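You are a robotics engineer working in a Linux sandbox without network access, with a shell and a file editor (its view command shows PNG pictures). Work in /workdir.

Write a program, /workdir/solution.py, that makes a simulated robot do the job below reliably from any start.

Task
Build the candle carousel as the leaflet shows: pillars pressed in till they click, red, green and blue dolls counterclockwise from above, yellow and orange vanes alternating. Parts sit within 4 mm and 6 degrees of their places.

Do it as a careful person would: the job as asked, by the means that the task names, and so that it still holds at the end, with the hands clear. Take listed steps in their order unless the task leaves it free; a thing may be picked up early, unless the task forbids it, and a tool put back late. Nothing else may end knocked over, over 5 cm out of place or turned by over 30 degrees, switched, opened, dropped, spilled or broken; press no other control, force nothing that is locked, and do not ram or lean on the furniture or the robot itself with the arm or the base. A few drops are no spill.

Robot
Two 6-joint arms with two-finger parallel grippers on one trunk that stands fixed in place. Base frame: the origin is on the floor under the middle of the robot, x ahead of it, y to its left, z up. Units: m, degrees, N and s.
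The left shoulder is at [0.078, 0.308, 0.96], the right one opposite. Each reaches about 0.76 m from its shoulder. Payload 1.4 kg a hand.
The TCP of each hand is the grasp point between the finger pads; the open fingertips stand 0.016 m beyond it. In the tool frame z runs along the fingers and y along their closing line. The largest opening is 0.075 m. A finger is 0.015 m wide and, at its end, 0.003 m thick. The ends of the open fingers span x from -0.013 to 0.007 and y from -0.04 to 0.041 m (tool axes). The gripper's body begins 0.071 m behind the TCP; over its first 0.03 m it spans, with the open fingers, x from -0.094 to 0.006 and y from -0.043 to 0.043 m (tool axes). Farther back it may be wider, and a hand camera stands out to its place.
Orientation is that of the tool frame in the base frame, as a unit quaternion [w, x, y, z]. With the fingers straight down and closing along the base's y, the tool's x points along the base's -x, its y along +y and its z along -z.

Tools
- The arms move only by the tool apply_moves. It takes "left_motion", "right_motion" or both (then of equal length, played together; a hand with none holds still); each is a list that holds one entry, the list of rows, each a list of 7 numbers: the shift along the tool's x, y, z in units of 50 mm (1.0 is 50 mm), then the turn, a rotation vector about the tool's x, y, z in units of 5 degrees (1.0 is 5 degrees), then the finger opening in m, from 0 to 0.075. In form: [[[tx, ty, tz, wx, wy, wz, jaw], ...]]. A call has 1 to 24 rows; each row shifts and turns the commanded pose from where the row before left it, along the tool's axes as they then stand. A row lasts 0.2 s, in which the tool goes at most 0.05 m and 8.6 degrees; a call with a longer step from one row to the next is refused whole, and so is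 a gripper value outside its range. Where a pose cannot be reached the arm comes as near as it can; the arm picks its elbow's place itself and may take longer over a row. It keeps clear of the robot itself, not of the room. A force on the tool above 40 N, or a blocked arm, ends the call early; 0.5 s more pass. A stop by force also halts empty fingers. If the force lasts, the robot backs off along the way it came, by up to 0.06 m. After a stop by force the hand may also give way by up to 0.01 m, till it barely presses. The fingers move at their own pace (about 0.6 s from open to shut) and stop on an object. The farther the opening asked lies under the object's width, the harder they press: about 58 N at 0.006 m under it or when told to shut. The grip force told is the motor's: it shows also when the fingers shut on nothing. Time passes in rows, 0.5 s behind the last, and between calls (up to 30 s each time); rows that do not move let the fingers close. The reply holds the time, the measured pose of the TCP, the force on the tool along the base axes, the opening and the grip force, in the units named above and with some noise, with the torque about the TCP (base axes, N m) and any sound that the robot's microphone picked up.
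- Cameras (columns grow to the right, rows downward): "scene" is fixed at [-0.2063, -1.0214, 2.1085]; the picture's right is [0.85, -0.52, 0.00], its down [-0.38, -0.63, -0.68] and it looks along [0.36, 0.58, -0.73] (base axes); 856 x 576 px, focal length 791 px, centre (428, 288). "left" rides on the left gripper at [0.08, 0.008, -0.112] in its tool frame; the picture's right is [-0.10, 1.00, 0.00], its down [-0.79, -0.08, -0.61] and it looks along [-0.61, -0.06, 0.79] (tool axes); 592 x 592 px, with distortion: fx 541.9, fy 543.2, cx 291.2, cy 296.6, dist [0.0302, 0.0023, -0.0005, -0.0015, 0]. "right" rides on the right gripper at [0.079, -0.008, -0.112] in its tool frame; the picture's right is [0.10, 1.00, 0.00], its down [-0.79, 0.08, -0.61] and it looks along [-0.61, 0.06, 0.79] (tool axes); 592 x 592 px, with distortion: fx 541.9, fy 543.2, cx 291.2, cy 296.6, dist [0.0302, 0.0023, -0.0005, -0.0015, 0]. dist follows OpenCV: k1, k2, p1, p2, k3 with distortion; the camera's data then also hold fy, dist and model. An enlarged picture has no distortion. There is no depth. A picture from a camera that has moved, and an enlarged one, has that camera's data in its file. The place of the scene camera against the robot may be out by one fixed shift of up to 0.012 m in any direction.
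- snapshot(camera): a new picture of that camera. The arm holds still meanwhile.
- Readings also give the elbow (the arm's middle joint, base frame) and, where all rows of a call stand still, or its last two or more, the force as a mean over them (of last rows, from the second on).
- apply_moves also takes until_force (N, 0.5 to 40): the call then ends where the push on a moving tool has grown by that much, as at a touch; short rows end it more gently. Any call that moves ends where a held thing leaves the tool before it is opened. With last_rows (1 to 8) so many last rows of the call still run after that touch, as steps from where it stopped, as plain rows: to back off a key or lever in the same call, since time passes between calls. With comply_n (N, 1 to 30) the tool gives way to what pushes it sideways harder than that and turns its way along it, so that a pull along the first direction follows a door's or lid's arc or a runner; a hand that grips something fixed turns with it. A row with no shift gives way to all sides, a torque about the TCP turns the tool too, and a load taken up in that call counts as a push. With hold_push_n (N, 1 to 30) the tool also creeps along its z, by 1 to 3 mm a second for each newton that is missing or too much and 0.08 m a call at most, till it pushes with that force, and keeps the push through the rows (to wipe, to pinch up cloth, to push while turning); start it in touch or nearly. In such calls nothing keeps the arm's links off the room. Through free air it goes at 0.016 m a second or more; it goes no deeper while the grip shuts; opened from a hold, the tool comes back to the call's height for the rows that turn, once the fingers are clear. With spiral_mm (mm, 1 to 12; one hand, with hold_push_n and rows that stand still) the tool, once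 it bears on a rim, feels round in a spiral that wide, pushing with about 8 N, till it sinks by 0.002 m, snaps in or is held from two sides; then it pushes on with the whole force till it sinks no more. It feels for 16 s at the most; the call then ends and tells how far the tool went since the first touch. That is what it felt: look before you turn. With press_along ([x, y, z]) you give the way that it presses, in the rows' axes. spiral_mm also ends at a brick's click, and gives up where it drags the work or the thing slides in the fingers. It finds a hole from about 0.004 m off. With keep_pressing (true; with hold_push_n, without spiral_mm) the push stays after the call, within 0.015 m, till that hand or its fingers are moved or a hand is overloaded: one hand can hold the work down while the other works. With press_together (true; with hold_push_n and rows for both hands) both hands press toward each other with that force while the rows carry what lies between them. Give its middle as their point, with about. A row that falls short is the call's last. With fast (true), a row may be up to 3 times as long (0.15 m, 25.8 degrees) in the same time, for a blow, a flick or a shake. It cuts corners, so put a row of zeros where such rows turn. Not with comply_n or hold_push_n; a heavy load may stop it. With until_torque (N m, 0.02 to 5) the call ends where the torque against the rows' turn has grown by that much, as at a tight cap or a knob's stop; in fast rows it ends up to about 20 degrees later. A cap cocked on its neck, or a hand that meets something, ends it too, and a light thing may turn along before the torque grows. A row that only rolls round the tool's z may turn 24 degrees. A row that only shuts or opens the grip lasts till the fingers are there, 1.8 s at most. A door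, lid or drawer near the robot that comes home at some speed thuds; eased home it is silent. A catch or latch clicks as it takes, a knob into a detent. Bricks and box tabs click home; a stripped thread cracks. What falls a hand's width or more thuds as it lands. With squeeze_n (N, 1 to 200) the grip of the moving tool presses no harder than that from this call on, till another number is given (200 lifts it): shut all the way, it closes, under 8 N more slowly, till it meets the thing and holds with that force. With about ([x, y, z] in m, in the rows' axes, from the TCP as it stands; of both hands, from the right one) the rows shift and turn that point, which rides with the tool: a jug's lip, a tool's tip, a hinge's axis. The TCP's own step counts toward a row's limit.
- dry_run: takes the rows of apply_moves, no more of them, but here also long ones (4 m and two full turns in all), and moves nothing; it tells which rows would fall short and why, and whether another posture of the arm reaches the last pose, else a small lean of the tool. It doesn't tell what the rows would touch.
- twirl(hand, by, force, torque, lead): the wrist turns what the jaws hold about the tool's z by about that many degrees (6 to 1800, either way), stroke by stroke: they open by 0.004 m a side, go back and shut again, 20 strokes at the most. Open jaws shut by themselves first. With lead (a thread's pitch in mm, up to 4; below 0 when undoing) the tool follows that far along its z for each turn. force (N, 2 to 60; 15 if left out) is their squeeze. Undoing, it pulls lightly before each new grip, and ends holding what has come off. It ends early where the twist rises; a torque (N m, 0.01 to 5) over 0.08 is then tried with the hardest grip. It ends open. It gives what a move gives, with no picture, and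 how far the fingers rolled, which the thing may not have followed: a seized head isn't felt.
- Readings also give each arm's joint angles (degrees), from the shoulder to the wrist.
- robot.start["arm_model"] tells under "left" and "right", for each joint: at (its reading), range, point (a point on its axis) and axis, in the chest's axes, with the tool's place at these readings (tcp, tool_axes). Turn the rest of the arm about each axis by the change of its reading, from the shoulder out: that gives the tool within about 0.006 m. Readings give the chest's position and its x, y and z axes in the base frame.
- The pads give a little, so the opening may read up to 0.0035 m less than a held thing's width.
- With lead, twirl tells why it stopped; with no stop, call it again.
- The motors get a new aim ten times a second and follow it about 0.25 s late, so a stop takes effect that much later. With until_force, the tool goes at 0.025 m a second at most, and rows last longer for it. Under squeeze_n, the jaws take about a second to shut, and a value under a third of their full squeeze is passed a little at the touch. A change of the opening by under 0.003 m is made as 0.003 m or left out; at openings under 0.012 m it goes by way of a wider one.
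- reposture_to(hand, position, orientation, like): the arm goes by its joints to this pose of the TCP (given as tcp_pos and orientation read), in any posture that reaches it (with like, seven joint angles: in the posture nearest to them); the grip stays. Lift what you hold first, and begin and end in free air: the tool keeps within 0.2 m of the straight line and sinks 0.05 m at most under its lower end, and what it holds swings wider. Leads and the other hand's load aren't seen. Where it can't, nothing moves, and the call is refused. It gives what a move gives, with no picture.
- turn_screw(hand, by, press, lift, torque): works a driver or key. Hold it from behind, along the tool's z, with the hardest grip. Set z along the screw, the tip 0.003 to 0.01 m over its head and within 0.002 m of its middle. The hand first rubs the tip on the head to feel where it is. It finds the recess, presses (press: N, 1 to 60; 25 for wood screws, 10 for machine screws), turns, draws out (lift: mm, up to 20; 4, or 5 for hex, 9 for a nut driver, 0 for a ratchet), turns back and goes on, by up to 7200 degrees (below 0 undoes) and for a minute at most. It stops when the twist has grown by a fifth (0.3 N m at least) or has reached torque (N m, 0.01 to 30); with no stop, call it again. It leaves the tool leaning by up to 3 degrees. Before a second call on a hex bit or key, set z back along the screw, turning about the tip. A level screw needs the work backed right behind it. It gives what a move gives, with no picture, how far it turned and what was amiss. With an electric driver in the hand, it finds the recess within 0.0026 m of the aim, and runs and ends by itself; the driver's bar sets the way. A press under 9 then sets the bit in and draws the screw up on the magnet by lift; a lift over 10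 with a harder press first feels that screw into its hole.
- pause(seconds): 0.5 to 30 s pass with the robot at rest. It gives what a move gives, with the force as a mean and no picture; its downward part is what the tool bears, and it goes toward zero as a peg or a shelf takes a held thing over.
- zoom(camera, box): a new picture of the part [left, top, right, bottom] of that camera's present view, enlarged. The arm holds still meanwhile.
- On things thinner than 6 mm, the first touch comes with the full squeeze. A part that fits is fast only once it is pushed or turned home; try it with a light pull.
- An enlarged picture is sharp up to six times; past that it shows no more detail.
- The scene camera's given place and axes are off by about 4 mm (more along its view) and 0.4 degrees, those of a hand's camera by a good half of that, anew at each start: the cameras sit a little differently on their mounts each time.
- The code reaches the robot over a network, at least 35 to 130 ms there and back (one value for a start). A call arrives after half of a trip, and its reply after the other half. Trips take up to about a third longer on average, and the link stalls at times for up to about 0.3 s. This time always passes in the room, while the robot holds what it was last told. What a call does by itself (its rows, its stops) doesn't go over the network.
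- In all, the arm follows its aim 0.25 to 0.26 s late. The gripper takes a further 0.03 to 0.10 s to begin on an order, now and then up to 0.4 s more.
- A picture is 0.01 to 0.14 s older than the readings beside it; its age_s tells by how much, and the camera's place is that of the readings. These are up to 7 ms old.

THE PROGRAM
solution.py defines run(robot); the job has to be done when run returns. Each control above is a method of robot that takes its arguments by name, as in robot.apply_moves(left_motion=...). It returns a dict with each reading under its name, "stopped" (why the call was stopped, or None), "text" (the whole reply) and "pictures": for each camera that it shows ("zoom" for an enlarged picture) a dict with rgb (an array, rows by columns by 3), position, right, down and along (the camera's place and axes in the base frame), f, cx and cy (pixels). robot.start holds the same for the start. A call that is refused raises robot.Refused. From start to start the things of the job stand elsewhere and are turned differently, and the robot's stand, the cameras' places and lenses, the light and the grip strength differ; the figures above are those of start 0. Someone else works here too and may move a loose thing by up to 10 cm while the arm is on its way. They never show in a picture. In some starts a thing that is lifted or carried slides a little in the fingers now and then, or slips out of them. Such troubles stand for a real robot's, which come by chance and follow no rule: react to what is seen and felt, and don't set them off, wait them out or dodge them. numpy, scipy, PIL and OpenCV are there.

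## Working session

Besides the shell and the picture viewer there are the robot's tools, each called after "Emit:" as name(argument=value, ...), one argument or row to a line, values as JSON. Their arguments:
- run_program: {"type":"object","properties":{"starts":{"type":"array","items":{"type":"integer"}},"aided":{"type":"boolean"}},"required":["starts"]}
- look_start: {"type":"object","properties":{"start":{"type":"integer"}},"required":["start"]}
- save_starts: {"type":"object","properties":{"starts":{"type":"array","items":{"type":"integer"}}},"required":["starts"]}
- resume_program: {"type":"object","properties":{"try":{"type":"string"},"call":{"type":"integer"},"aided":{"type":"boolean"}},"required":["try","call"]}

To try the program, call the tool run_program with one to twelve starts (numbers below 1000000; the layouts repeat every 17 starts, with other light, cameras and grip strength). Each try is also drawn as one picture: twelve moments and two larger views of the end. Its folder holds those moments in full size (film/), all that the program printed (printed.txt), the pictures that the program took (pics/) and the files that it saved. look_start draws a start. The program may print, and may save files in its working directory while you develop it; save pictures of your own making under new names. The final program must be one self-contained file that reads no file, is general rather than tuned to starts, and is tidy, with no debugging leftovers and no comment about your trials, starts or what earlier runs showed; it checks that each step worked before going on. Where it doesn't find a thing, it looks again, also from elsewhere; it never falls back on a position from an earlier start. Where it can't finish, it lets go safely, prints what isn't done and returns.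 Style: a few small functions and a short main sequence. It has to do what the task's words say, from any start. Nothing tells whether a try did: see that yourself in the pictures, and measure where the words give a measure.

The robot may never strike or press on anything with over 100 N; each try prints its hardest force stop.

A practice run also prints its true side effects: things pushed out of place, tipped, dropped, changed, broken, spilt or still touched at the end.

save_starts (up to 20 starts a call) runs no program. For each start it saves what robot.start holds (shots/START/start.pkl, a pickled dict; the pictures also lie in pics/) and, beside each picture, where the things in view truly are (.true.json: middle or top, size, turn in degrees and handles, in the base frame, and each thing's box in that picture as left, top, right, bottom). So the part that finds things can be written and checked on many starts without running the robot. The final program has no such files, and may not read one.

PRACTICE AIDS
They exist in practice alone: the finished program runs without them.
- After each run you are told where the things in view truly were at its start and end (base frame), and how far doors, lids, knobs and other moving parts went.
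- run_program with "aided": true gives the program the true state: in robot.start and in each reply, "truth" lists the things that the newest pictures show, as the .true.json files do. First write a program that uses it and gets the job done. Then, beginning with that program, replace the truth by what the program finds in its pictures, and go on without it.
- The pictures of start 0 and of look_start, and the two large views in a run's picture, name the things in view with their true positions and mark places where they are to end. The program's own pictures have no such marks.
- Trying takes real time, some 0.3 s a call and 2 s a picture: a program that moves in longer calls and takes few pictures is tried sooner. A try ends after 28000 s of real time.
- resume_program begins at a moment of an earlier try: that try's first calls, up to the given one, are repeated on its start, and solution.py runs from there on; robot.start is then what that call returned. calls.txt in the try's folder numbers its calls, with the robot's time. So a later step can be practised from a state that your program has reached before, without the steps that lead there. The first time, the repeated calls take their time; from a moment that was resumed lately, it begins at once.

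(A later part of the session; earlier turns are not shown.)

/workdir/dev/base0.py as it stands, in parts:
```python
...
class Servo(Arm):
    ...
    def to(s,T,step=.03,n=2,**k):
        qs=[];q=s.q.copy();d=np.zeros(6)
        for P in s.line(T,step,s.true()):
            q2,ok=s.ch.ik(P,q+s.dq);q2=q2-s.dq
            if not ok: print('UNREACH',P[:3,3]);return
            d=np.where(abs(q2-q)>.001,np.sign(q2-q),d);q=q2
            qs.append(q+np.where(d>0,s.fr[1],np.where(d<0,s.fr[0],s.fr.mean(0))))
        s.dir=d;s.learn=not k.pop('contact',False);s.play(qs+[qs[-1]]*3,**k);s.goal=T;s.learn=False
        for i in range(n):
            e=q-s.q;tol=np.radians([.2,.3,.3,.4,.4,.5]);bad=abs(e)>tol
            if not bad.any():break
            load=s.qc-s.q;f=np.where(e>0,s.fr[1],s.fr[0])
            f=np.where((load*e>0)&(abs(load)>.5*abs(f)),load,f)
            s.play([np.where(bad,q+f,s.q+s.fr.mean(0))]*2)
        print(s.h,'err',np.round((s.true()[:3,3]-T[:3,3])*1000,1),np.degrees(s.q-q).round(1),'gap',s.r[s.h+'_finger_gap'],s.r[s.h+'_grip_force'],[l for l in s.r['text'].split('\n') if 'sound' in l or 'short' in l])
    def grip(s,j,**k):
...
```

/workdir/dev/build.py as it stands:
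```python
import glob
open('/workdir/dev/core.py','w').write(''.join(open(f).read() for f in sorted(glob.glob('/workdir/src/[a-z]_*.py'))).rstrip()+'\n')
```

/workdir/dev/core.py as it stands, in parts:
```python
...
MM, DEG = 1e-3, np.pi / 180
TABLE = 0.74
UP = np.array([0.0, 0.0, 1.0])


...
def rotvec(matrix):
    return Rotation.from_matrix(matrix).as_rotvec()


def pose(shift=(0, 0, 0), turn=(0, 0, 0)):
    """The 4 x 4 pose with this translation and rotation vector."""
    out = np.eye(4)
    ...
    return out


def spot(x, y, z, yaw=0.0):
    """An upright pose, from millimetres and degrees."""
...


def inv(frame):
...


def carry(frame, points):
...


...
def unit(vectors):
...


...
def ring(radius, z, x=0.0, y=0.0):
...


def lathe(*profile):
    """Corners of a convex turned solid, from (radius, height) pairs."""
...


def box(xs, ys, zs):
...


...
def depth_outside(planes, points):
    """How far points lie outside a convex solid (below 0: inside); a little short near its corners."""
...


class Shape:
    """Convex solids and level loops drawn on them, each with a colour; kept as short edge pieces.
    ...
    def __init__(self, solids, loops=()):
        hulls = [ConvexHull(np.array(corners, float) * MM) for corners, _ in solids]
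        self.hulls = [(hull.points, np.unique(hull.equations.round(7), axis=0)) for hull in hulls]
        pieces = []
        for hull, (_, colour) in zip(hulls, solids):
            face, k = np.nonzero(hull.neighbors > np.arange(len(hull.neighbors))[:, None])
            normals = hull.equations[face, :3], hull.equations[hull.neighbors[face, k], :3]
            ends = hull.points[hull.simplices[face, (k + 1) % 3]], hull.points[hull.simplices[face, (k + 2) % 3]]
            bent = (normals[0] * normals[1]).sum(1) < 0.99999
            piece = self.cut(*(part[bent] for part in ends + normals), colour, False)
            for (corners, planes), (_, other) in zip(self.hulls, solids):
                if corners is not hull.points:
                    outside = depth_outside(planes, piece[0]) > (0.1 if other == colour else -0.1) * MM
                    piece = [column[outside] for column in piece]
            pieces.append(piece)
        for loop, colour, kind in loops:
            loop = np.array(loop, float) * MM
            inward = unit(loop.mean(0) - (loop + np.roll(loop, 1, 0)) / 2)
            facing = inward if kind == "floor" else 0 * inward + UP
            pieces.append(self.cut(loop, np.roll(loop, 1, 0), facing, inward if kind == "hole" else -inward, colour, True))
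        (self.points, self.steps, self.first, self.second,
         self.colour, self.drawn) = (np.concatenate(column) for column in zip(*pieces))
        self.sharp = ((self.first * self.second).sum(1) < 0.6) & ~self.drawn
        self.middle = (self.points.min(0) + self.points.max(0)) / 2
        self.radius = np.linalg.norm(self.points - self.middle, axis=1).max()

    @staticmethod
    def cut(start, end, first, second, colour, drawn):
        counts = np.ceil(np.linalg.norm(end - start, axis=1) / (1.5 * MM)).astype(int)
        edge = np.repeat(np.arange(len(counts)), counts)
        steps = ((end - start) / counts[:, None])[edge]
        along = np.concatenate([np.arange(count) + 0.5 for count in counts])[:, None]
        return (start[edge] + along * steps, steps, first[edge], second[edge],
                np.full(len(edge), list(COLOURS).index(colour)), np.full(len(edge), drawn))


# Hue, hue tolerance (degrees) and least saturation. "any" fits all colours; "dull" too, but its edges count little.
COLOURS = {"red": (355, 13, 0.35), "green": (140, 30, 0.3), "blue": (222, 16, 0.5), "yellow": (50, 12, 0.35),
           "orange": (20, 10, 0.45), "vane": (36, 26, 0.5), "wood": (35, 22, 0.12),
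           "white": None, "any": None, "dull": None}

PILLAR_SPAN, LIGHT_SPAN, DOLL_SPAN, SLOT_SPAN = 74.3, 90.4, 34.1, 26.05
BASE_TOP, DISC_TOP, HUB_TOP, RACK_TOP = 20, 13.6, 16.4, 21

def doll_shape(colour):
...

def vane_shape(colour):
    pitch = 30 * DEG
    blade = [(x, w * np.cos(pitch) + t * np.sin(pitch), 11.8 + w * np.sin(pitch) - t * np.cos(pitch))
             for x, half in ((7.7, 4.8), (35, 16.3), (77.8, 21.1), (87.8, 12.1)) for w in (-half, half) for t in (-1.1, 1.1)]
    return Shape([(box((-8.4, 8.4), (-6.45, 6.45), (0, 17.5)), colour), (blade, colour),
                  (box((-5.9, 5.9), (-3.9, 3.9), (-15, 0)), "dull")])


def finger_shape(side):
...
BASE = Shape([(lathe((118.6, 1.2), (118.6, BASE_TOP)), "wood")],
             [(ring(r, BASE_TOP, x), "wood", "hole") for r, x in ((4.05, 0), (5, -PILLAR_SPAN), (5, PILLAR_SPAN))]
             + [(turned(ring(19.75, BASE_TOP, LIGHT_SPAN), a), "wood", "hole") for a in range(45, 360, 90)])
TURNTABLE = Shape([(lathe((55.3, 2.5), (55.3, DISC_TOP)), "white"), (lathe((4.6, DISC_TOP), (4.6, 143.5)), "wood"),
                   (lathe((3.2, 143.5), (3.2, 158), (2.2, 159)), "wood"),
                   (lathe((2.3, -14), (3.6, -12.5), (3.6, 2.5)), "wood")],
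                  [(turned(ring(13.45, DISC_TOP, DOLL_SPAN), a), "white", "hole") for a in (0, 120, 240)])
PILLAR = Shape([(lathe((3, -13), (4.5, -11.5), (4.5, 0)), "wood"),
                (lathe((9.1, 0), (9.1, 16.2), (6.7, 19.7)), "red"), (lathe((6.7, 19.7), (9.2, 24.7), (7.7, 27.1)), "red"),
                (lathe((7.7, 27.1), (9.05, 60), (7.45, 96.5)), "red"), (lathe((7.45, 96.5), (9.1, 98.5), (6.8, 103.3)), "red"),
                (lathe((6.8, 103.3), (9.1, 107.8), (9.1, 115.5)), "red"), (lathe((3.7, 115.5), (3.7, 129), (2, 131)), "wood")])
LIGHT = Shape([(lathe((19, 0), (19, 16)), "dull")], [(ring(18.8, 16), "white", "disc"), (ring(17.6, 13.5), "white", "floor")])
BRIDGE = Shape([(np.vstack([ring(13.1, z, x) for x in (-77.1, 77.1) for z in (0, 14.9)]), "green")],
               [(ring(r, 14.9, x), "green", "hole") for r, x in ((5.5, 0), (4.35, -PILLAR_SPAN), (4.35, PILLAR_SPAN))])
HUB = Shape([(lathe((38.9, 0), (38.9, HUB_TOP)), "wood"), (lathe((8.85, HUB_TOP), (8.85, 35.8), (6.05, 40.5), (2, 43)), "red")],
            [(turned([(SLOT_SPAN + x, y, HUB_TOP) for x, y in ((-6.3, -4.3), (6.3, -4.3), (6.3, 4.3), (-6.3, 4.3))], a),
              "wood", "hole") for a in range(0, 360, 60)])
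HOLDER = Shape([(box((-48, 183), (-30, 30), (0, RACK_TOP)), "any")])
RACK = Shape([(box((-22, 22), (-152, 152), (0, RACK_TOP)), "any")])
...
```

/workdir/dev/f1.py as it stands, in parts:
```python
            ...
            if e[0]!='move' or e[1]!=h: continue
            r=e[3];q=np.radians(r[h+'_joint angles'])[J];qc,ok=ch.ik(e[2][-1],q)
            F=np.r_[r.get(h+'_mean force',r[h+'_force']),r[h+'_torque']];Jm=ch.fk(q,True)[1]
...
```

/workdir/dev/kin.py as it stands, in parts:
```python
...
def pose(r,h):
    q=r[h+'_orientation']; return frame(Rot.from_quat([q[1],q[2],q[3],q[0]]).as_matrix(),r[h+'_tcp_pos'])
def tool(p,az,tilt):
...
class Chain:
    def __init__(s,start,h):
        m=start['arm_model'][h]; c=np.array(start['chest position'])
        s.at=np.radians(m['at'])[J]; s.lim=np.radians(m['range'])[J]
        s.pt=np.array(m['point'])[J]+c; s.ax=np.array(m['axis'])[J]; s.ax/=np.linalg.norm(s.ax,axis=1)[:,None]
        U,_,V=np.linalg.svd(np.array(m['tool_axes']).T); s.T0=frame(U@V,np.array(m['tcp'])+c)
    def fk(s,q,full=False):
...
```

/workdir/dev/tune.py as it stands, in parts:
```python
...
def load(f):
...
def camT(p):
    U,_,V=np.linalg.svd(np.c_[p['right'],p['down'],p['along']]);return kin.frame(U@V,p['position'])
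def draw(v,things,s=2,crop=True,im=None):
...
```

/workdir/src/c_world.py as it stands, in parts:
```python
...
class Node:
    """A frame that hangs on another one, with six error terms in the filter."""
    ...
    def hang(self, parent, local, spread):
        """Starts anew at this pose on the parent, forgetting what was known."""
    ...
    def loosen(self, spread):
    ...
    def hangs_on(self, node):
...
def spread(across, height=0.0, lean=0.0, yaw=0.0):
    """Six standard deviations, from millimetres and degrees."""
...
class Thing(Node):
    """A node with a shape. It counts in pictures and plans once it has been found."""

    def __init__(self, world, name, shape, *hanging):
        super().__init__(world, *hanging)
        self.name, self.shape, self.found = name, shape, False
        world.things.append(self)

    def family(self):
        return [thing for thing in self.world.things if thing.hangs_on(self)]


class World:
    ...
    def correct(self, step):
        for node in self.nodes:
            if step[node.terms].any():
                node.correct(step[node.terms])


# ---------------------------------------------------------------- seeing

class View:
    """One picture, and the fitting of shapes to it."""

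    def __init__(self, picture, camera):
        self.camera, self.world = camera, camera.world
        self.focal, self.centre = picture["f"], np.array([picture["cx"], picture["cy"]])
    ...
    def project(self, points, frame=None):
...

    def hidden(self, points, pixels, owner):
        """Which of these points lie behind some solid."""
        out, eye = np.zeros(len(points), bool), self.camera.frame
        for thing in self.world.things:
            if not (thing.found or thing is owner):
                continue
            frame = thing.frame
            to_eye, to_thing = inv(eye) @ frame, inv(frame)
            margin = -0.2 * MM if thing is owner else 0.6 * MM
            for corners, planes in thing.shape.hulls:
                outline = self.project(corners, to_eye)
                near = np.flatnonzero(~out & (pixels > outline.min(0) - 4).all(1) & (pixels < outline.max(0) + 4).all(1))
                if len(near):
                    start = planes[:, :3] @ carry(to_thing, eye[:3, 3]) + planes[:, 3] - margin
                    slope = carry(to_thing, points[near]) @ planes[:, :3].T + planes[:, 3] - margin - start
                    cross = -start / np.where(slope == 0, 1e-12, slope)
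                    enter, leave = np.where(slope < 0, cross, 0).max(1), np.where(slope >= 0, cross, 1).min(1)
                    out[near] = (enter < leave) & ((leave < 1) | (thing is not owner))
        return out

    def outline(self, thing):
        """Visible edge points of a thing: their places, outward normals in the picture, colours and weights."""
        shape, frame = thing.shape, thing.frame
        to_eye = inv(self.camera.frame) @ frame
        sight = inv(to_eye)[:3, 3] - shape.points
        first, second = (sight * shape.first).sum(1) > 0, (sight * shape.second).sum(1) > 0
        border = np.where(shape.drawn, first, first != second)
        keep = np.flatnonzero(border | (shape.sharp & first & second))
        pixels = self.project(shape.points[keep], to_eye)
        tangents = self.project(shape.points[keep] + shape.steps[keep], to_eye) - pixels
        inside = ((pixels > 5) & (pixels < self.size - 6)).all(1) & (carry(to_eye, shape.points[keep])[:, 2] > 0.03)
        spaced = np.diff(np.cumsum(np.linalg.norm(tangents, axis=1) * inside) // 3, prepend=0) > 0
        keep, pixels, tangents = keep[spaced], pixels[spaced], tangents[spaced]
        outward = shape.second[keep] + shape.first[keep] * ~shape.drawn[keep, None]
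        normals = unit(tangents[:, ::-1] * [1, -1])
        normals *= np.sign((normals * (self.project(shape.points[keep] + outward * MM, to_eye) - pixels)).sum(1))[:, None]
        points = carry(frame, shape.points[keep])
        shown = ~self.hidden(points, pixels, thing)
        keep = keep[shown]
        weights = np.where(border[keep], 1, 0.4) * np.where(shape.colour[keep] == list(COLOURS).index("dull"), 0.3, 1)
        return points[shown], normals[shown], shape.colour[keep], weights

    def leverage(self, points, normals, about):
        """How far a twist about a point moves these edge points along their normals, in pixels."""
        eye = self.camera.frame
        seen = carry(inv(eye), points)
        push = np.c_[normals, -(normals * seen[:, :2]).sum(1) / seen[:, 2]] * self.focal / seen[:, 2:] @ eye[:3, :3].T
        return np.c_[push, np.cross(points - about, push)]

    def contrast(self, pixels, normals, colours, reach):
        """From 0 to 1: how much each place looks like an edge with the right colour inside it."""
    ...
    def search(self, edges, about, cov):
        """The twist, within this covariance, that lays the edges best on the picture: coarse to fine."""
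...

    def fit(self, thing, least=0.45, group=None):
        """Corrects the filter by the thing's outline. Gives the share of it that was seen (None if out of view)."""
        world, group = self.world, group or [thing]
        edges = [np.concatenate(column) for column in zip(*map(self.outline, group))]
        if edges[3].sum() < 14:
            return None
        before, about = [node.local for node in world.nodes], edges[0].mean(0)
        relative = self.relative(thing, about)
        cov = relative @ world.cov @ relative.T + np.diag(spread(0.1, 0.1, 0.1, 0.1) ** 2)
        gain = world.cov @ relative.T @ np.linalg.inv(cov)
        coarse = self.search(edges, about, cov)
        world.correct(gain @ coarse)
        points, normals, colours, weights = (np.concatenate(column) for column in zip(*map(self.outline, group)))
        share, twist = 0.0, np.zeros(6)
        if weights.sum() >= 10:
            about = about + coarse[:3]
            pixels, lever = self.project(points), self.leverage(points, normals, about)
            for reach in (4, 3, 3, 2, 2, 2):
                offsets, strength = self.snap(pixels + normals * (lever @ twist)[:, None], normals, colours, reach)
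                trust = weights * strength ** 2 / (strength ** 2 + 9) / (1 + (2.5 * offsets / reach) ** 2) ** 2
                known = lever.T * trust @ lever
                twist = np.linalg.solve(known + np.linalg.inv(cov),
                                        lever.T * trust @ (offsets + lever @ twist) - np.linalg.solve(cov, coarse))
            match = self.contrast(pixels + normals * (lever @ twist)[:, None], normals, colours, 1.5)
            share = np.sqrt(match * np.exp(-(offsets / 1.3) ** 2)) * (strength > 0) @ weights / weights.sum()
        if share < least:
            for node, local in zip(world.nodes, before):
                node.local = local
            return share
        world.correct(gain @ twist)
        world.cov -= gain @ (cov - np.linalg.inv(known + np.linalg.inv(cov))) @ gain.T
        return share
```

```bash
cd /workdir/src; python3 - <<'E'
s=open('b_shapes.py').read()
s=s.replace("74.3, 90.4, 34.1, 26.05","74.0, 90.0, 34.0, 26.0").replace("BASE_TOP, DISC_TOP, HUB_TOP, RACK_TOP = 20, 13.6, 16.4, 21","BASE_TOP, DISC_TOP, HUB_TOP, HOLDER_TOP, RACK_TOP = 20, 13.5, 16.4, 20.5, 23.1")
s=s.replace("118.6","117.9").replace("19.75","19.7").replace("55.3","55.05").replace("143.5","143").replace("(3.2, 158), (2.2, 159)","(3.2, 157.4), (2.2, 158.4)").replace("13.45","13.4")
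s=s.replace("13.1, z, x) for x in (-77.1, 77.1)","13.05, z, x) for x in (-76.9, 76.9)").replace("38.9","38.83")
s=s.replace("((7.7, 4.8), (35, 16.3), (77.8, 21.1), (87.8, 12.1))","((7.7, 4.8), (34.9, 16.2), (77.4, 21), (87.4, 12))")
s=s.replace('''[(ring(18.8, 16), "white", "disc"), (ring(17.6, 13.5), "white", "floor")]''','''[(ring(18.75, 15.8), "white", "disc"), (ring(17, 14.1), "white", "floor")]''').replace("lathe((19, 0), (19, 16))","lathe((19, 0), (19, 15.8))")
a=s.index("HOLDER =")
s=s[:a]+'''HOLDER = Shape([(box((-50, 180), (-30, 30), (0, HOLDER_TOP)), "any")])
RACK = Shape([(box((-23.3, 23.3), (-150, 150), (0, RACK_TOP)), "any")])
PALM = Shape([(box((-94, 7), (-50, 50), (-100, -71)), "any"), (box((-30, 7), (-62, 62), (-78, -57)), "any"),
              (box((-90, 4), (-40, 40), (-135, -100)), "any")])
WRIST = Shape([(box((-128, -8), (-34, 34), (-205, -132)), "any")])


def camera_shape(mount):
    """The hand camera's case and its stalk."""
    case = carry(mount, box((-11, 11), (-11, 11), (-22, -1)) * MM) / MM
    return Shape([(case, "any"), (np.vstack([box((-5, 5), (-5, 5), (-5, 5)) + end for end in (case.mean(0), (0, 0, -118))]), "any")])


'''
open('b_shapes.py','w').write(s)
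s=open('a_geom.py').read()
s=s.replace('''        self.middle = (self.points.min(0) + self.points.max(0)) / 2
        self.radius = np.linalg.norm(self.points - self.middle, axis=1).max()
''','''        skin = np.vstack([self.points] + [self.scatter(hull) for hull in hulls])
        self.skin = skin[np.unique((skin / (3 * MM)).round(), axis=0, return_index=True)[1]]
''')
s=s.rstrip()+'''

    @staticmethod
    def scatter(hull):
        """Points strewn over the faces of a solid."""
        random, faces = np.random.default_rng(0), hull.points[hull.simplices]
        areas = np.linalg.norm(np.cross(faces[:, 1] - faces[:, 0], faces[:, 2] - faces[:, 0]), axis=1)
        faces = faces[random.choice(len(faces), int(hull.area / (6 * MM) ** 2), p=areas / areas.sum())]
        return (faces * random.dirichlet([1, 1, 1], len(faces))[..., None]).sum(1)


'''
open('a_geom.py','w').write(s)
s=open('c_world.py').read()
s=s.replace('''                node.correct(step[node.terms])
''','''                node.correct(step[node.terms])

    def save(self):
        return self.cov.copy(), [node.local for node in self.nodes]

    def restore(self, saved):
        self.cov = saved[0].copy()
        for node, local in zip(self.nodes, saved[1]):
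            node.local = local
''')
s=s.replace("def fit(self, thing, least=0.45, group=None):","def fit(self, thing, least=0.5, group=None, within=0.03):")
s=s.replace("before, about = [node.local for node in world.nodes], edges[0].mean(0)","before, about = world.save(), edges[0].mean(0)")
s=s.replace("coarse = self.search(edges, about, cov)","coarse = self.search(edges, about, np.linalg.inv(np.linalg.inv(cov) + np.diag([within ** -2] * 3 + [0] * 3)))")
s=s.replace('''            for node, local in zip(world.nodes, before):
                node.local = local
            return share''','''            world.restore(before)
            return share''')
s=s.rstrip()+'''

    def spin(self, thing, period):
        """Turns a round thing so that its holes lie where the picture shows them."""
        shape, angles = thing.shape, np.radians(np.arange(-period / 2, period / 2))
        frames = np.array([inv(self.camera.frame) @ thing.frame @ pose(turn=UP * angle) for angle in angles])
        pixels, ahead = (self.project(points @ frames[:, :3, :3].transpose(0, 2, 1) + frames[:, None, :3, 3], np.eye(4))
                         for points in (shape.points[shape.drawn], (shape.points + shape.second * MM)[shape.drawn]))
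        inside = ((pixels > 0) & (pixels < self.size)).all(2)
        scores = (self.contrast(pixels, unit(ahead - pixels), shape.colour[shape.drawn], 3) - 0.15) * inside
        thing.correct(np.r_[np.zeros(5), angles[scores.sum(1).argmax()]])

    def blobs(self, colour, height, radius, count=4):
        """Places over the table where a patch of this colour and size shows, best first."""
        xs, ys = (np.arange(*span, 3 * MM) for span in WORK_AREA)
        places = np.dstack([*np.meshgrid(xs, ys), np.full((len(ys), len(xs)), TABLE + height * MM)])
        plan = cv2.remap(np.float32(self.likeness[..., list(COLOURS).index(colour)]) / 255,
                         np.float32(self.project(places)), None, cv2.INTER_LINEAR)
        score = cv2.GaussianBlur(plan, (0, 0), radius / 6) - cv2.GaussianBlur(plan, (0, 0), radius / 3)
        peaks = (score == cv2.dilate(score, np.ones((int(radius / 2) | 1,) * 2))) & (score > 0.04)
        return places[peaks][np.argsort(-score[peaks])][:count]


'''
open('c_world.py','w').write(s)
s=open('a_geom.py').read()
s=s.replace("TABLE = 0.74\n","TABLE = 0.74\nWORK_AREA = (0.28, 0.8), (-0.65, 0.65)\n")
open('a_geom.py','w').write(s)
E
cat > d_arm.py <<'E'
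# ---------------------------------------------------------------- the arms

JOINTS = [0, 1, 3, 4, 5, 6]
SLACK = np.array([0.2, 0.3, 0.3, 0.3, 0.25, 0.25]) * DEG
FRICTION = np.array([0.3, 1.7, 1.05, 1.35, 1.0, 0.8]) * DEG
STIFFNESS = np.array([80, 80, 80, 20, 10, 10])
OPEN = 0.075


class Failed(Exception):
    """A step did not work."""


def tool_pose(point, heading, tilt):
    """The tool at a point, its fingers leaning from straight down toward the heading."""
    return pose(point, UP * heading) @ pose(turn=[0, np.pi - tilt, 0])


def shifted(frame, shift):
    return pose(shift) @ frame


class Chain:
    """Kinematics of one arm, for many postures at once."""

    def __init__(self, start, side):
        model, chest = start["arm_model"][side], np.array(start["chest position"])
        self.at, self.limits = np.radians(model["at"])[JOINTS], np.radians(model["range"])[JOINTS].T
        self.points, self.axes = np.array(model["point"])[JOINTS] + chest, unit(np.array(model["axis"])[JOINTS])
        self.tool = pose(model["tcp"] + chest, rotvec(np.array(model["tool_axes"]).T))
        self.screws = np.zeros((6, 4, 4))
        self.screws[:, :3, :3] = np.cross(np.eye(3), self.axes[:, None])
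        self.screws[:, :3, 3] = np.cross(self.points, self.axes)

    def forward(self, q):
        """The tool's pose and its Jacobian."""
        angles = (q - self.at)[..., None, None]
        links = np.eye(4) + np.sin(angles) * self.screws + (1 - np.cos(angles)) * (self.screws @ self.screws)
        for k in range(1, 6):
            links[..., k, :, :] = links[..., k - 1, :, :] @ links[..., k, :, :]
        frame = links[..., 5, :, :] @ self.tool
        axes = (links[..., :3, :3] @ self.axes[..., None])[..., 0]
        points = (links[..., :3, :3] @ self.points[..., None])[..., 0] + links[..., :3, 3]
        return frame, np.concatenate([np.cross(axes, frame[..., None, :3, 3] - points), axes], -1).swapaxes(-1, -2)

    def inverse(self, frames, near=None):
        """Joint angles for these poses, and whether each is reached."""
        q = np.broadcast_to(np.radians([0, 40, 80, 30, 90, 0]) if near is None else near, frames.shape[:-2] + (6,))
        for _ in range(30):
            now, jacobian = self.forward(q)
            error = np.concatenate([frames[..., :3, 3] - now[..., :3, 3],
                                    rotvec(frames[..., :3, :3] @ now[..., :3, :3].swapaxes(-1, -2))], -1)
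            if np.abs(error).max() < 1e-6:
                break
            turned_over = jacobian.swapaxes(-1, -2)
            step = np.linalg.solve(turned_over @ jacobian + 1e-5 * np.eye(6), turned_over @ error[..., None])[..., 0]
            q = np.clip(q + step / np.maximum(1, np.abs(step).max(-1, keepdims=True) / 0.4), *self.limits)
        return q, np.abs(error).max(-1) < 1e-4


class Offsets(Node):
    """Six joint errors."""

    def correct(self, step):
        self.local = self.local + step


class Arm(Offsets):
    """The true tool frame of one arm: the joint readings plus a lasting bias and a passing slack."""

    def __init__(self, world, robot, side):
        super().__init__(world, None, np.zeros(6), SLACK)
        self.bias = Offsets(world, None, np.zeros(6), np.array([1.2, 1.5, 1.5, 2, 2, 2]) * DEG)
        self.robot, self.side, self.chain = robot, side, Chain(robot.start, side)
        self.q, self.jaw, self.held = self.chain.at, OPEN, None
        self.lag = np.array([-FRICTION, FRICTION]) - np.array([0, 0.3, 0.1, 0, 0, 0]) * DEG
        self.fingers = [Thing(world, "finger", finger_shape(side), self) for side in (-1, 1)]
        self.read(robot.start)
        self.aim, self.commanded = self.q, self.chain.forward(self.q)[0]
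        self.mount = inv(self.commanded) @ self.camera_pose(robot.start["pictures"][side])
        self.camera = Node(world, self, self.mount, spread(2, 2.5, 0.2, 0.2))
        self.parts = self.fingers + [Thing(world, "palm", PALM, self), Thing(world, "camera", camera_shape(self.mount), self)]
        for part in self.parts:
            part.found = True

    @property
    def true(self):
        return self.q + self.bias.local + self.local

    @property
    def frame(self):
        return self.chain.forward(self.true)[0]

    def twists(self, about):
        frame, jacobian = self.chain.forward(self.true)
        jacobian[:3] += np.cross(jacobian[3:].T, about - frame[:3, 3]).T
        out = np.zeros((6, len(self.world.cov)))
        out[:, self.terms] = out[:, self.bias.terms] = jacobian
        return out

    @staticmethod
    def camera_pose(picture):
        return pose(picture["position"], rotvec(np.c_[picture["right"], picture["down"], picture["along"]]))

    def moved_to(self, q):
        """Takes new joint readings; the slack is the less known the farther the joints went."""
        travel = np.abs(q - self.q)
        keep = np.exp(-travel / (4 * DEG) - travel.max() / (30 * DEG))
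        self.q, self.local = q, self.local * keep
        self.world.cov[self.terms] *= keep[:, None]
        self.world.cov[:, self.terms] *= keep
        self.loosen(SLACK * np.sqrt(1 - keep ** 2))
        self.bias.loosen(np.full(6, 0.04 * DEG * np.sqrt(travel.max())))

    def read(self, reply):
        q = np.radians(reply[self.side + "_joint angles"])[JOINTS]
        frame, jacobian = self.chain.forward(q)
        miss = reply[self.side + "_tcp_pos"] - frame[:3, 3]
        self.moved_to(q + jacobian[:3].T @ np.linalg.solve(jacobian[:3] @ jacobian[:3].T + 0.01 * np.eye(3), miss))
        self.gap, self.text = reply[self.side + "_finger_gap"], reply.get("text", "")
        for finger, side in zip(self.fingers, (-1, 1)):
            finger.local = pose([0, side * self.gap / 2, 0])

    def view(self):
        picture = self.robot.snapshot(camera=self.side)["pictures"][self.side]
        self.moved_to(self.chain.inverse(self.camera_pose(picture) @ inv(self.mount), self.q)[0])
        return View(picture, self.camera)

    def send(self, aims, **options):
        """Gives the motors these joint aims, one a row. Tells whether the rows ran without a stop."""
        rows, last, before = [], self.commanded, self.aim
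        for aim in np.clip(aims, self.chain.limits[0] + 0.5 * DEG, self.chain.limits[1] - 0.5 * DEG):
            whole = inv(last) @ self.chain.forward(aim)[0]
            count = int(1 + max(np.linalg.norm(whole[:3, 3]) / 0.044, np.linalg.norm(rotvec(whole[:3, :3])) / (7.5 * DEG)))
            for q in np.linspace(before, aim, count + 1)[1:]:
                frame = self.chain.forward(q)[0]
                step, last = inv(last) @ frame, frame
                rows.append((q, frame, [*(step[:3, 3] / 0.05).tolist(), *(rotvec(step[:3, :3]) / (5 * DEG)).tolist(), self.jaw]))
            before = aim
        for k in range(0, len(rows), 24):
            reply = self.robot.apply_moves(**{self.side + "_motion": [[row for _, _, row in rows[k:k + 24]]]}, **options)
            self.aim, self.commanded, _ = rows[k:k + 24][-1]
            self.read(reply)
            if reply["stopped"]:
                self.aim, self.commanded = self.q, self.chain.forward(self.q)[0]
                return False
        return True

    def lead(self, steps):
        """How far the aim has to run ahead of joints that are to go these ways, against their friction."""
        return np.where(steps > 0.02 * DEG, self.lag[1], np.where(steps < -0.02 * DEG, self.lag[0], self.lag.mean(0)))

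    def follow(self, postures, free=True):
        """Goes through these true postures, one a row. In free air it learns the friction."""
        start = self.q
        qs = np.array(postures) - (self.true - self.q)
        steps = np.diff(qs, axis=0, prepend=[start])
        aims = qs + self.lead(steps)
        if not self.send([start + 0.7 * self.lead(steps[0]), *aims, aims[-1], aims[-1]]):
            return False
        slid = free & ((self.q - np.r_[[start], qs][-4:][0]) * np.sign(steps[-1]) > 0.5 * DEG) & (np.abs(steps[-1]) > 0.02 * DEG)
        surprise = np.where(slid, self.aim - self.q - self.lead(steps[-1]), 0).clip(-DEG, DEG)
        self.lag += surprise * np.where([steps[-1] < 0, steps[-1] > 0], 0.6, 0.2)
        return True

    def posture(self, frames):
        """True joint angles for true tool poses, and whether each can be reached with some room to spare."""
        q, reached = self.chain.inverse(frames)
        read = q - self.bias.local
        room = (read > self.chain.limits[0] + 4 * DEG) & (read < self.chain.limits[1] - 4 * DEG)
        return q, reached & room.all(-1) & (q[..., 2] > ELBOW_LEAST)

    def glide(self, frame, step=0.005, free=True):
        """Goes straight to a tool pose close by."""
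        goal, reached = self.chain.inverse(frame, self.true)
        if not reached:
            raise Failed("a pose is out of reach")
        count = np.ceil(max(np.linalg.norm(frame[:3, 3] - self.place), np.abs(goal - self.true).max() * 0.1, 1e-6) / step)
        return self.follow(np.linspace(self.true, goal, int(count) + 1)[1:], free)

    def set_jaw(self, opening, **options):
        self.jaw = float(opening)
        self.send([self.q + self.lag.mean(0)], **options)


ELBOW_LEAST = 28 * DEG


# ---------------------------------------------------------------- keeping clear

FAR = 0.05


def obstacles(arm, but=()):
    return np.vstack([carry(thing.frame, thing.shape.skin) for thing in arm.world.things
                      if thing.found and not thing.hangs_on(arm) and thing not in but])


def hand_shapes(arm, opening=None):
    """The shapes that ride on the tool, each with its pose there."""
    shapes = [(thing.shape, inv(arm.frame) @ thing.frame) for thing in arm.world.things
              if thing.hangs_on(arm) and thing not in arm.fingers]
    return shapes + [(finger.shape, finger.local if opening is None else pose([0, side * opening / 2, 0]))
                     for finger, side in zip(arm.fingers, (-1, 1))]


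def clearance(arm, postures, points, shapes):
    """For each posture, the least distance of the hand, its load and the wrist from these points and the table."""
    out = np.full(len(postures), FAR)
    for group, qs in ((shapes, postures), ([(WRIST, np.eye(4))], postures * [1, 1, 1, 1, 1, 0])):
        hulls = [(carry(local, corners), planes @ inv(local)) for shape, local in group for corners, planes in shape.hulls]
        every = np.vstack([corners for corners, _ in hulls])
        bounds = [(corners.min(0), corners.max(0)) for corners, _ in hulls]
        for k, frame in enumerate(arm.chain.forward(qs)[0]):
            placed = carry(frame, every)
            out[k] = min(out[k], placed[:, 2].min() - TABLE)
            near = carry(inv(frame), inside(points, placed.min(0) - out[k], placed.max(0) + out[k]))
            for (low, high), (_, planes) in zip(bounds, hulls):
                close = inside(near, low - max(out[k], 0), high + max(out[k], 0))
                if len(close):
                    out[k] = min(out[k], np.maximum(depth_outside(planes, close), np.maximum(low - close, close - high).max(1)).min())
    return out


def inside(points, low, high):
    for axis in (2, 1, 0):
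        points = points[(points[:, axis] > low[axis]) & (points[:, axis] < high[axis])]
    return points


def leg(arm, start, end, points, shapes, least):
    """The rows of a straight move of the joints, the shorter the less room there is; None if it is blocked."""
    ends = arm.chain.forward(np.array([start, end]))[0][:, :3, 3]
    length = max(np.linalg.norm(ends[1] - ends[0]), 0.25 * np.abs(end - start).max(), 1e-4)
    done, rows = 0.0, []
    while done < 1:
        posture = start + done * (end - start)
        room = clearance(arm, posture[None], points, shapes)[0]
        if room < least(posture):
            return None
        done = min(1.0, done + np.clip(0.7 * room, 0.004, 0.035) / length)
        rows.append(start + done * (end - start))
    return rows


def route(arm, start, goal, points, shapes):
    """Rows from one posture to another that keep clear of the points: out, across and in. None if there are none."""
    ends = arm.chain.forward(np.array([start, goal]))[0]
    room = np.minimum(clearance(arm, np.array([start, goal]), points, shapes), 0.008) - 1.5 * MM

    def least(posture):
        away = np.linalg.norm(ends[:, :3, 3] - arm.chain.forward(posture)[0][:3, 3], axis=1)
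        return min(0.015, (room + 0.12 * np.maximum(away - 0.06, 0)).min())

    ways = []
    for end, posture in zip(ends, (start, goal)):
        back = unit(end[:3, 0] * [1, 1, 0])
        shifts = [UP * up + back * out for up in (0.04, 0.09, 0.15, 0.22) for out in (0, 0.4 * up, 0.8 * up)]
        vias, reached = arm.posture(np.array([shifted(end, shift) for shift in shifts + [back * 0.05, back * -0.03 + UP * 0.09]]))
        legs = [(via, leg(arm, posture, via, points, shapes, least)) for via in vias[reached]]
        ways.append([(posture, [])] + [(via, rows) for via, rows in legs if rows])
    best = None
    for (out, first), (back, last) in sorted(((a, b) for a in ways[0] for b in ways[1]), key=lambda p: len(p[0][1] + p[1][1])):
        if best and len(first + last) + np.abs(out - back).max() * 0.25 / 0.035 >= 0.85 * len(best):
            continue
        middle = leg(arm, out, back, points, shapes, least)
        if middle:
            rows = first + middle + (last[-2::-1] + [goal] if last else [])
            best = min(best or rows, rows, key=len)
    return best


def travel(arm, frame, but=()):
    """Takes the tool to a pose along a free way."""
    goal, reached = arm.chain.inverse(frame)
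    rows = reached and route(arm, arm.true, goal, obstacles(arm, but), hand_shapes(arm, None if arm.held else arm.jaw))
    if not rows:
        raise Failed("no free way for the %s arm" % arm.side)
    if not arm.follow(rows[:-1] + [(rows[-1] + ([arm.true] + rows)[-2]) / 2, rows[-1]]):
        raise Failed("the %s arm was stopped on its way" % arm.side)


E
cat > e_kit.py <<'E'
# ---------------------------------------------------------------- finding the parts

class Loose(Thing):
    """A thing that stands on the table, and the patch of colour by which it is picked out."""

    def __init__(self, world, name, shape, patch, yaws=(0,), period=None, slip=8):
        super().__init__(world, name, shape)
        self.patch, self.yaws, self.period, self.slip = patch, yaws, period, slip


class Kit:
    """The robot's arms and all the parts."""

    def __init__(self, robot):
        world = self.world = World()
        self.left, self.right = Arm(world, robot, "left"), Arm(world, robot, "right")
        turns = [20 * ((k + 1) // 2) * (-1) ** k for k in range(18)]
        self.base = Loose(world, "base", BASE, ("wood", 20, 100), [-90], 180, 25)
        self.holder = Loose(world, "holder", HOLDER, ("white", 34, 55), [turn - 90 for turn in turns], slip=12)
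        self.rack = Loose(world, "rack", RACK, ("vane", 35, 100, 50), turns, slip=35)
        self.bridge = Loose(world, "bridge", BRIDGE, ("green", 15, 40), [turn - 90 for turn in turns[:9]], slip=30)
        self.hub = Loose(world, "hub", HUB, ("wood", 16, 39), period=60)
        self.dolls = [Loose(world, colour + " doll", doll_shape(colour), (colour, 22, 18)) for colour in ("red", "green", "blue")]
        self.lights = [Loose(world, "tea light", LIGHT, ("white", 15, 18), slip=4) for _ in range(4)]
        self.turntable = Thing(world, "turntable", TURNTABLE, self.holder, spot(0, 0, HOLDER_TOP), spread(0.3, 0.4, 0.4))
        self.pillars = [Thing(world, "pillar", PILLAR, self.holder, spot(x, 0, HOLDER_TOP), spread(0.4, 0.4, 0.7)) for x in (150, 95)]
        self.vanes = [Thing(world, "vane", vane_shape("vane"), self.rack, spot(0, y, RACK_TOP) @ pose(turn=[0, DEG, 0]),
                            spread(0.4, 0.4, 1, 1)) for y in range(125, -126, -50)]

    def missing(self):
        return [thing for thing in self.world.things if isinstance(thing, Loose) and not thing.found]


def taken(world, place):
    """Whether a known thing already stands at this place."""
    return any(depth_outside(planes, carry(inv(thing.frame), place)) < 8 * MM
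               for thing in world.things if thing.found for _, planes in thing.shape.hulls)


def seek(view, thing, near=None):
    """Looks for a loose thing anywhere in a picture, or within a hand's width of a place."""
    world, family = view.world, thing.family()
    colour, height, radius, *offset = thing.patch
    before, known, best = world.save(), thing.found, (0.6, None)
    for member in family:
        member.found = False
    places = [place for place in view.blobs(colour, height, radius, 10)
              if not taken(world, place) and (near is None or np.linalg.norm((place - near)[:2]) < 0.14 + sum(offset) * MM)]
    for member in family:
        member.found = True
    for yaw, place in ((yaw, place) for yaw in thing.yaws for place in places[:3]):
        world.restore(before)
        thing.hang(None, pose([*place[:2], TABLE], UP * yaw * DEG) @ spot(-sum(offset), 0, 0),
                   spread(100, 0.1, 0.05, 5 * (len(thing.yaws) > 1)))
        share = view.fit(thing, 0.3, family, thing.slip * MM)
        if share and share > 0.4 and thing.period:
            view.spin(thing, thing.period)
            thing.loosen(spread(2, 0, 0, 2))
        if share and share > 0.4:
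            thing.loosen(spread(2, 0, 0, 1))
            share = view.fit(thing, 0.3, family)
        if share and share > best[0] and view.shows(family) > 0.6:
            best = share, world.save()
        if best[0] > 0.75:
            break
    world.restore(best[1] or before)
    for member in family:
        member.found = known or best[1] is not None
    return best[1] is not None


def track(view):
    """Fits all known parts that the picture shows, the larger first. Gives the share seen of each."""
    things = [thing for thing in view.world.things if thing.found and thing.name not in ("finger", "palm", "camera")]
    sizes = {thing: view.outline(thing)[3].sum() for thing in things}
    return {thing: view.fit(thing) for thing in sorted(things, key=sizes.get, reverse=True) if sizes[thing] > 20}


def lookout(arm, x, y):
    shoulder = arm.chain.points[0]
    return tool_pose([x, y, 1.03], np.arctan2(y - shoulder[1], x - shoulder[0]), 0)


def survey(kit):
    """Looks over the table from above until every part is found."""
    for arm in (kit.left, kit.right):
        View(arm.robot.start["pictures"][arm.side], arm.camera).fit(arm.fingers[0], group=arm.fingers)
        arm.glide(shifted(arm.frame, UP * (1.03 - arm.place[2])), 0.03)
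    for places in (((0.36, 0.1), (0.31, 0.33), (0.41, 0.36)), ((0.4, 0.22), (0.38, 0.5), (0.27, 0.2))):
        for arm, side in ((kit.left, 1), (kit.right, -1)):
            for x, y in places:
                travel(arm, lookout(arm, x, side * y))
                view = arm.view()
                track(view)
                for thing in kit.missing():
                    seek(view, thing)
        if not kit.missing():
            return
    raise Failed("not found: " + ", ".join(thing.name for thing in kit.missing()))


E
python3 - <<'E'
s=open('c_world.py').read()
s=s.replace('''    def leverage(self''','''    def shows(self, things):
        """The share of these things that lies in the picture and is not behind the hand."""
        points = np.vstack([carry(thing.frame, thing.shape.skin[::7]) for thing in things])
        pixels = self.project(points)
        hand = [thing for thing in self.world.things if thing.parent is self.camera.parent and thing not in things]
        return (((pixels > 0) & (pixels < self.size)).all(1) & ~self.hidden(points, pixels, hand)).mean()

    def leverage(self''')
s=s.replace('''    def hidden(self, points, pixels, owner):
        """Which of these points lie behind some solid."""''','''    def hidden(self, points, pixels, things, owner=None):
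        """Which of these points lie behind one of the things."""''')
s=s.replace('''        for thing in self.world.things:
            if not (thing.found or thing is owner):
                continue
''','''        for thing in things:
''')
s=s.replace("shown = ~self.hidden(points, pixels, thing)","shown = ~self.hidden(points, pixels, [other for other in self.world.things if other.found or other is thing], thing)")
s=s.replace('''        out, eye = np.zeros(len(points), bool), self.camera.frame
        for thing in things:
''','''        out, eye = np.zeros(len(points), bool), self.camera.frame
        for thing in things if len(points) else []:
''')
open('c_world.py','w').write(s)
E
cd ../dev; python3 build.py; cat > plan0.py <<'E'
from core import *
import pickle,time
class R: start=pickle.load(open('../shots/13/start.pkl','rb'))
t=time.time();k=Kit(R);print(time.time()-t,len(k.world.cov))
for a,s in ((k.left,1),(k.right,-1)):
    print(np.degrees(a.chain.limits))
    for x,y in ((0.36, 0.1), (0.31, 0.33), (0.41, 0.36),(0.4, 0.22), (0.38, 0.5), (0.27, 0.2)):
        q,ok=a.posture(lookout(a,x,s*y));t=time.time();r=route(a,a.true,q,obstacles(a),hand_shapes(a));print(np.degrees(q).round(),ok,r and len(r),round(time.time()-t,2))
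for x in (.5,.55,.6,.62,.64,.66,.68): print(x,np.degrees(k.left.chain.inverse(tool_pose([x,.3,.76],0,.52))[0]).round())
E
python3 plan0.py
```

```text
0.05602765083312988 210
[[-148.  -88.    2.  -88.    2. -118.]
 [ 173.  118.  175.   88.  178.  118.]]
[34. 36. 45. 88. 90. -0.] False 11 0.04
[-7.  6. 87. 87. 90. -0.] False 4 0.02
[-10.  33.  49.  88.  90.  -0.] False 7 0.02
[13. 31. 52. 88. 90. -0.] False 8 0.02
[-32.  43.  25.  88.  90.  -0.] False 10 0.03
[25.  2. 91. 87. 90. -0.] False 7 0.02
[[-148.  -88.    2.  -88.    2. -118.]
 [ 173.  118.  175.   88.  178.  118.]]
[34. 36. 45. 88. 90.  0.] False 14 0.02
[-7.  6. 87. 87. 90.  0.] False 6 0.02
[-10.  33.  49.  88.  90.   0.] False 8 0.02
[13. 31. 52. 88. 90.  0.] False 11 0.02
[-32.  51.  13.  88.  90.   0.] False 11 0.02
[25.  2. 91. 87. 90.  0.] False 9 0.02
0.5 [ -0.  38. 111.   1.  90.  -0.]
0.55 [-0. 46. 96.  9. 90. -0.]
0.6 [-0. 55. 77. 18. 90. -0.]
0.62 [-0. 60. 68. 23. 90. -0.]
0.64 [-0. 65. 57. 28. 90. -0.]
0.66 [-0. 72. 43. 35. 90. -0.]
0.68 [-0. 77. 33. 40. 90. -0.]
```

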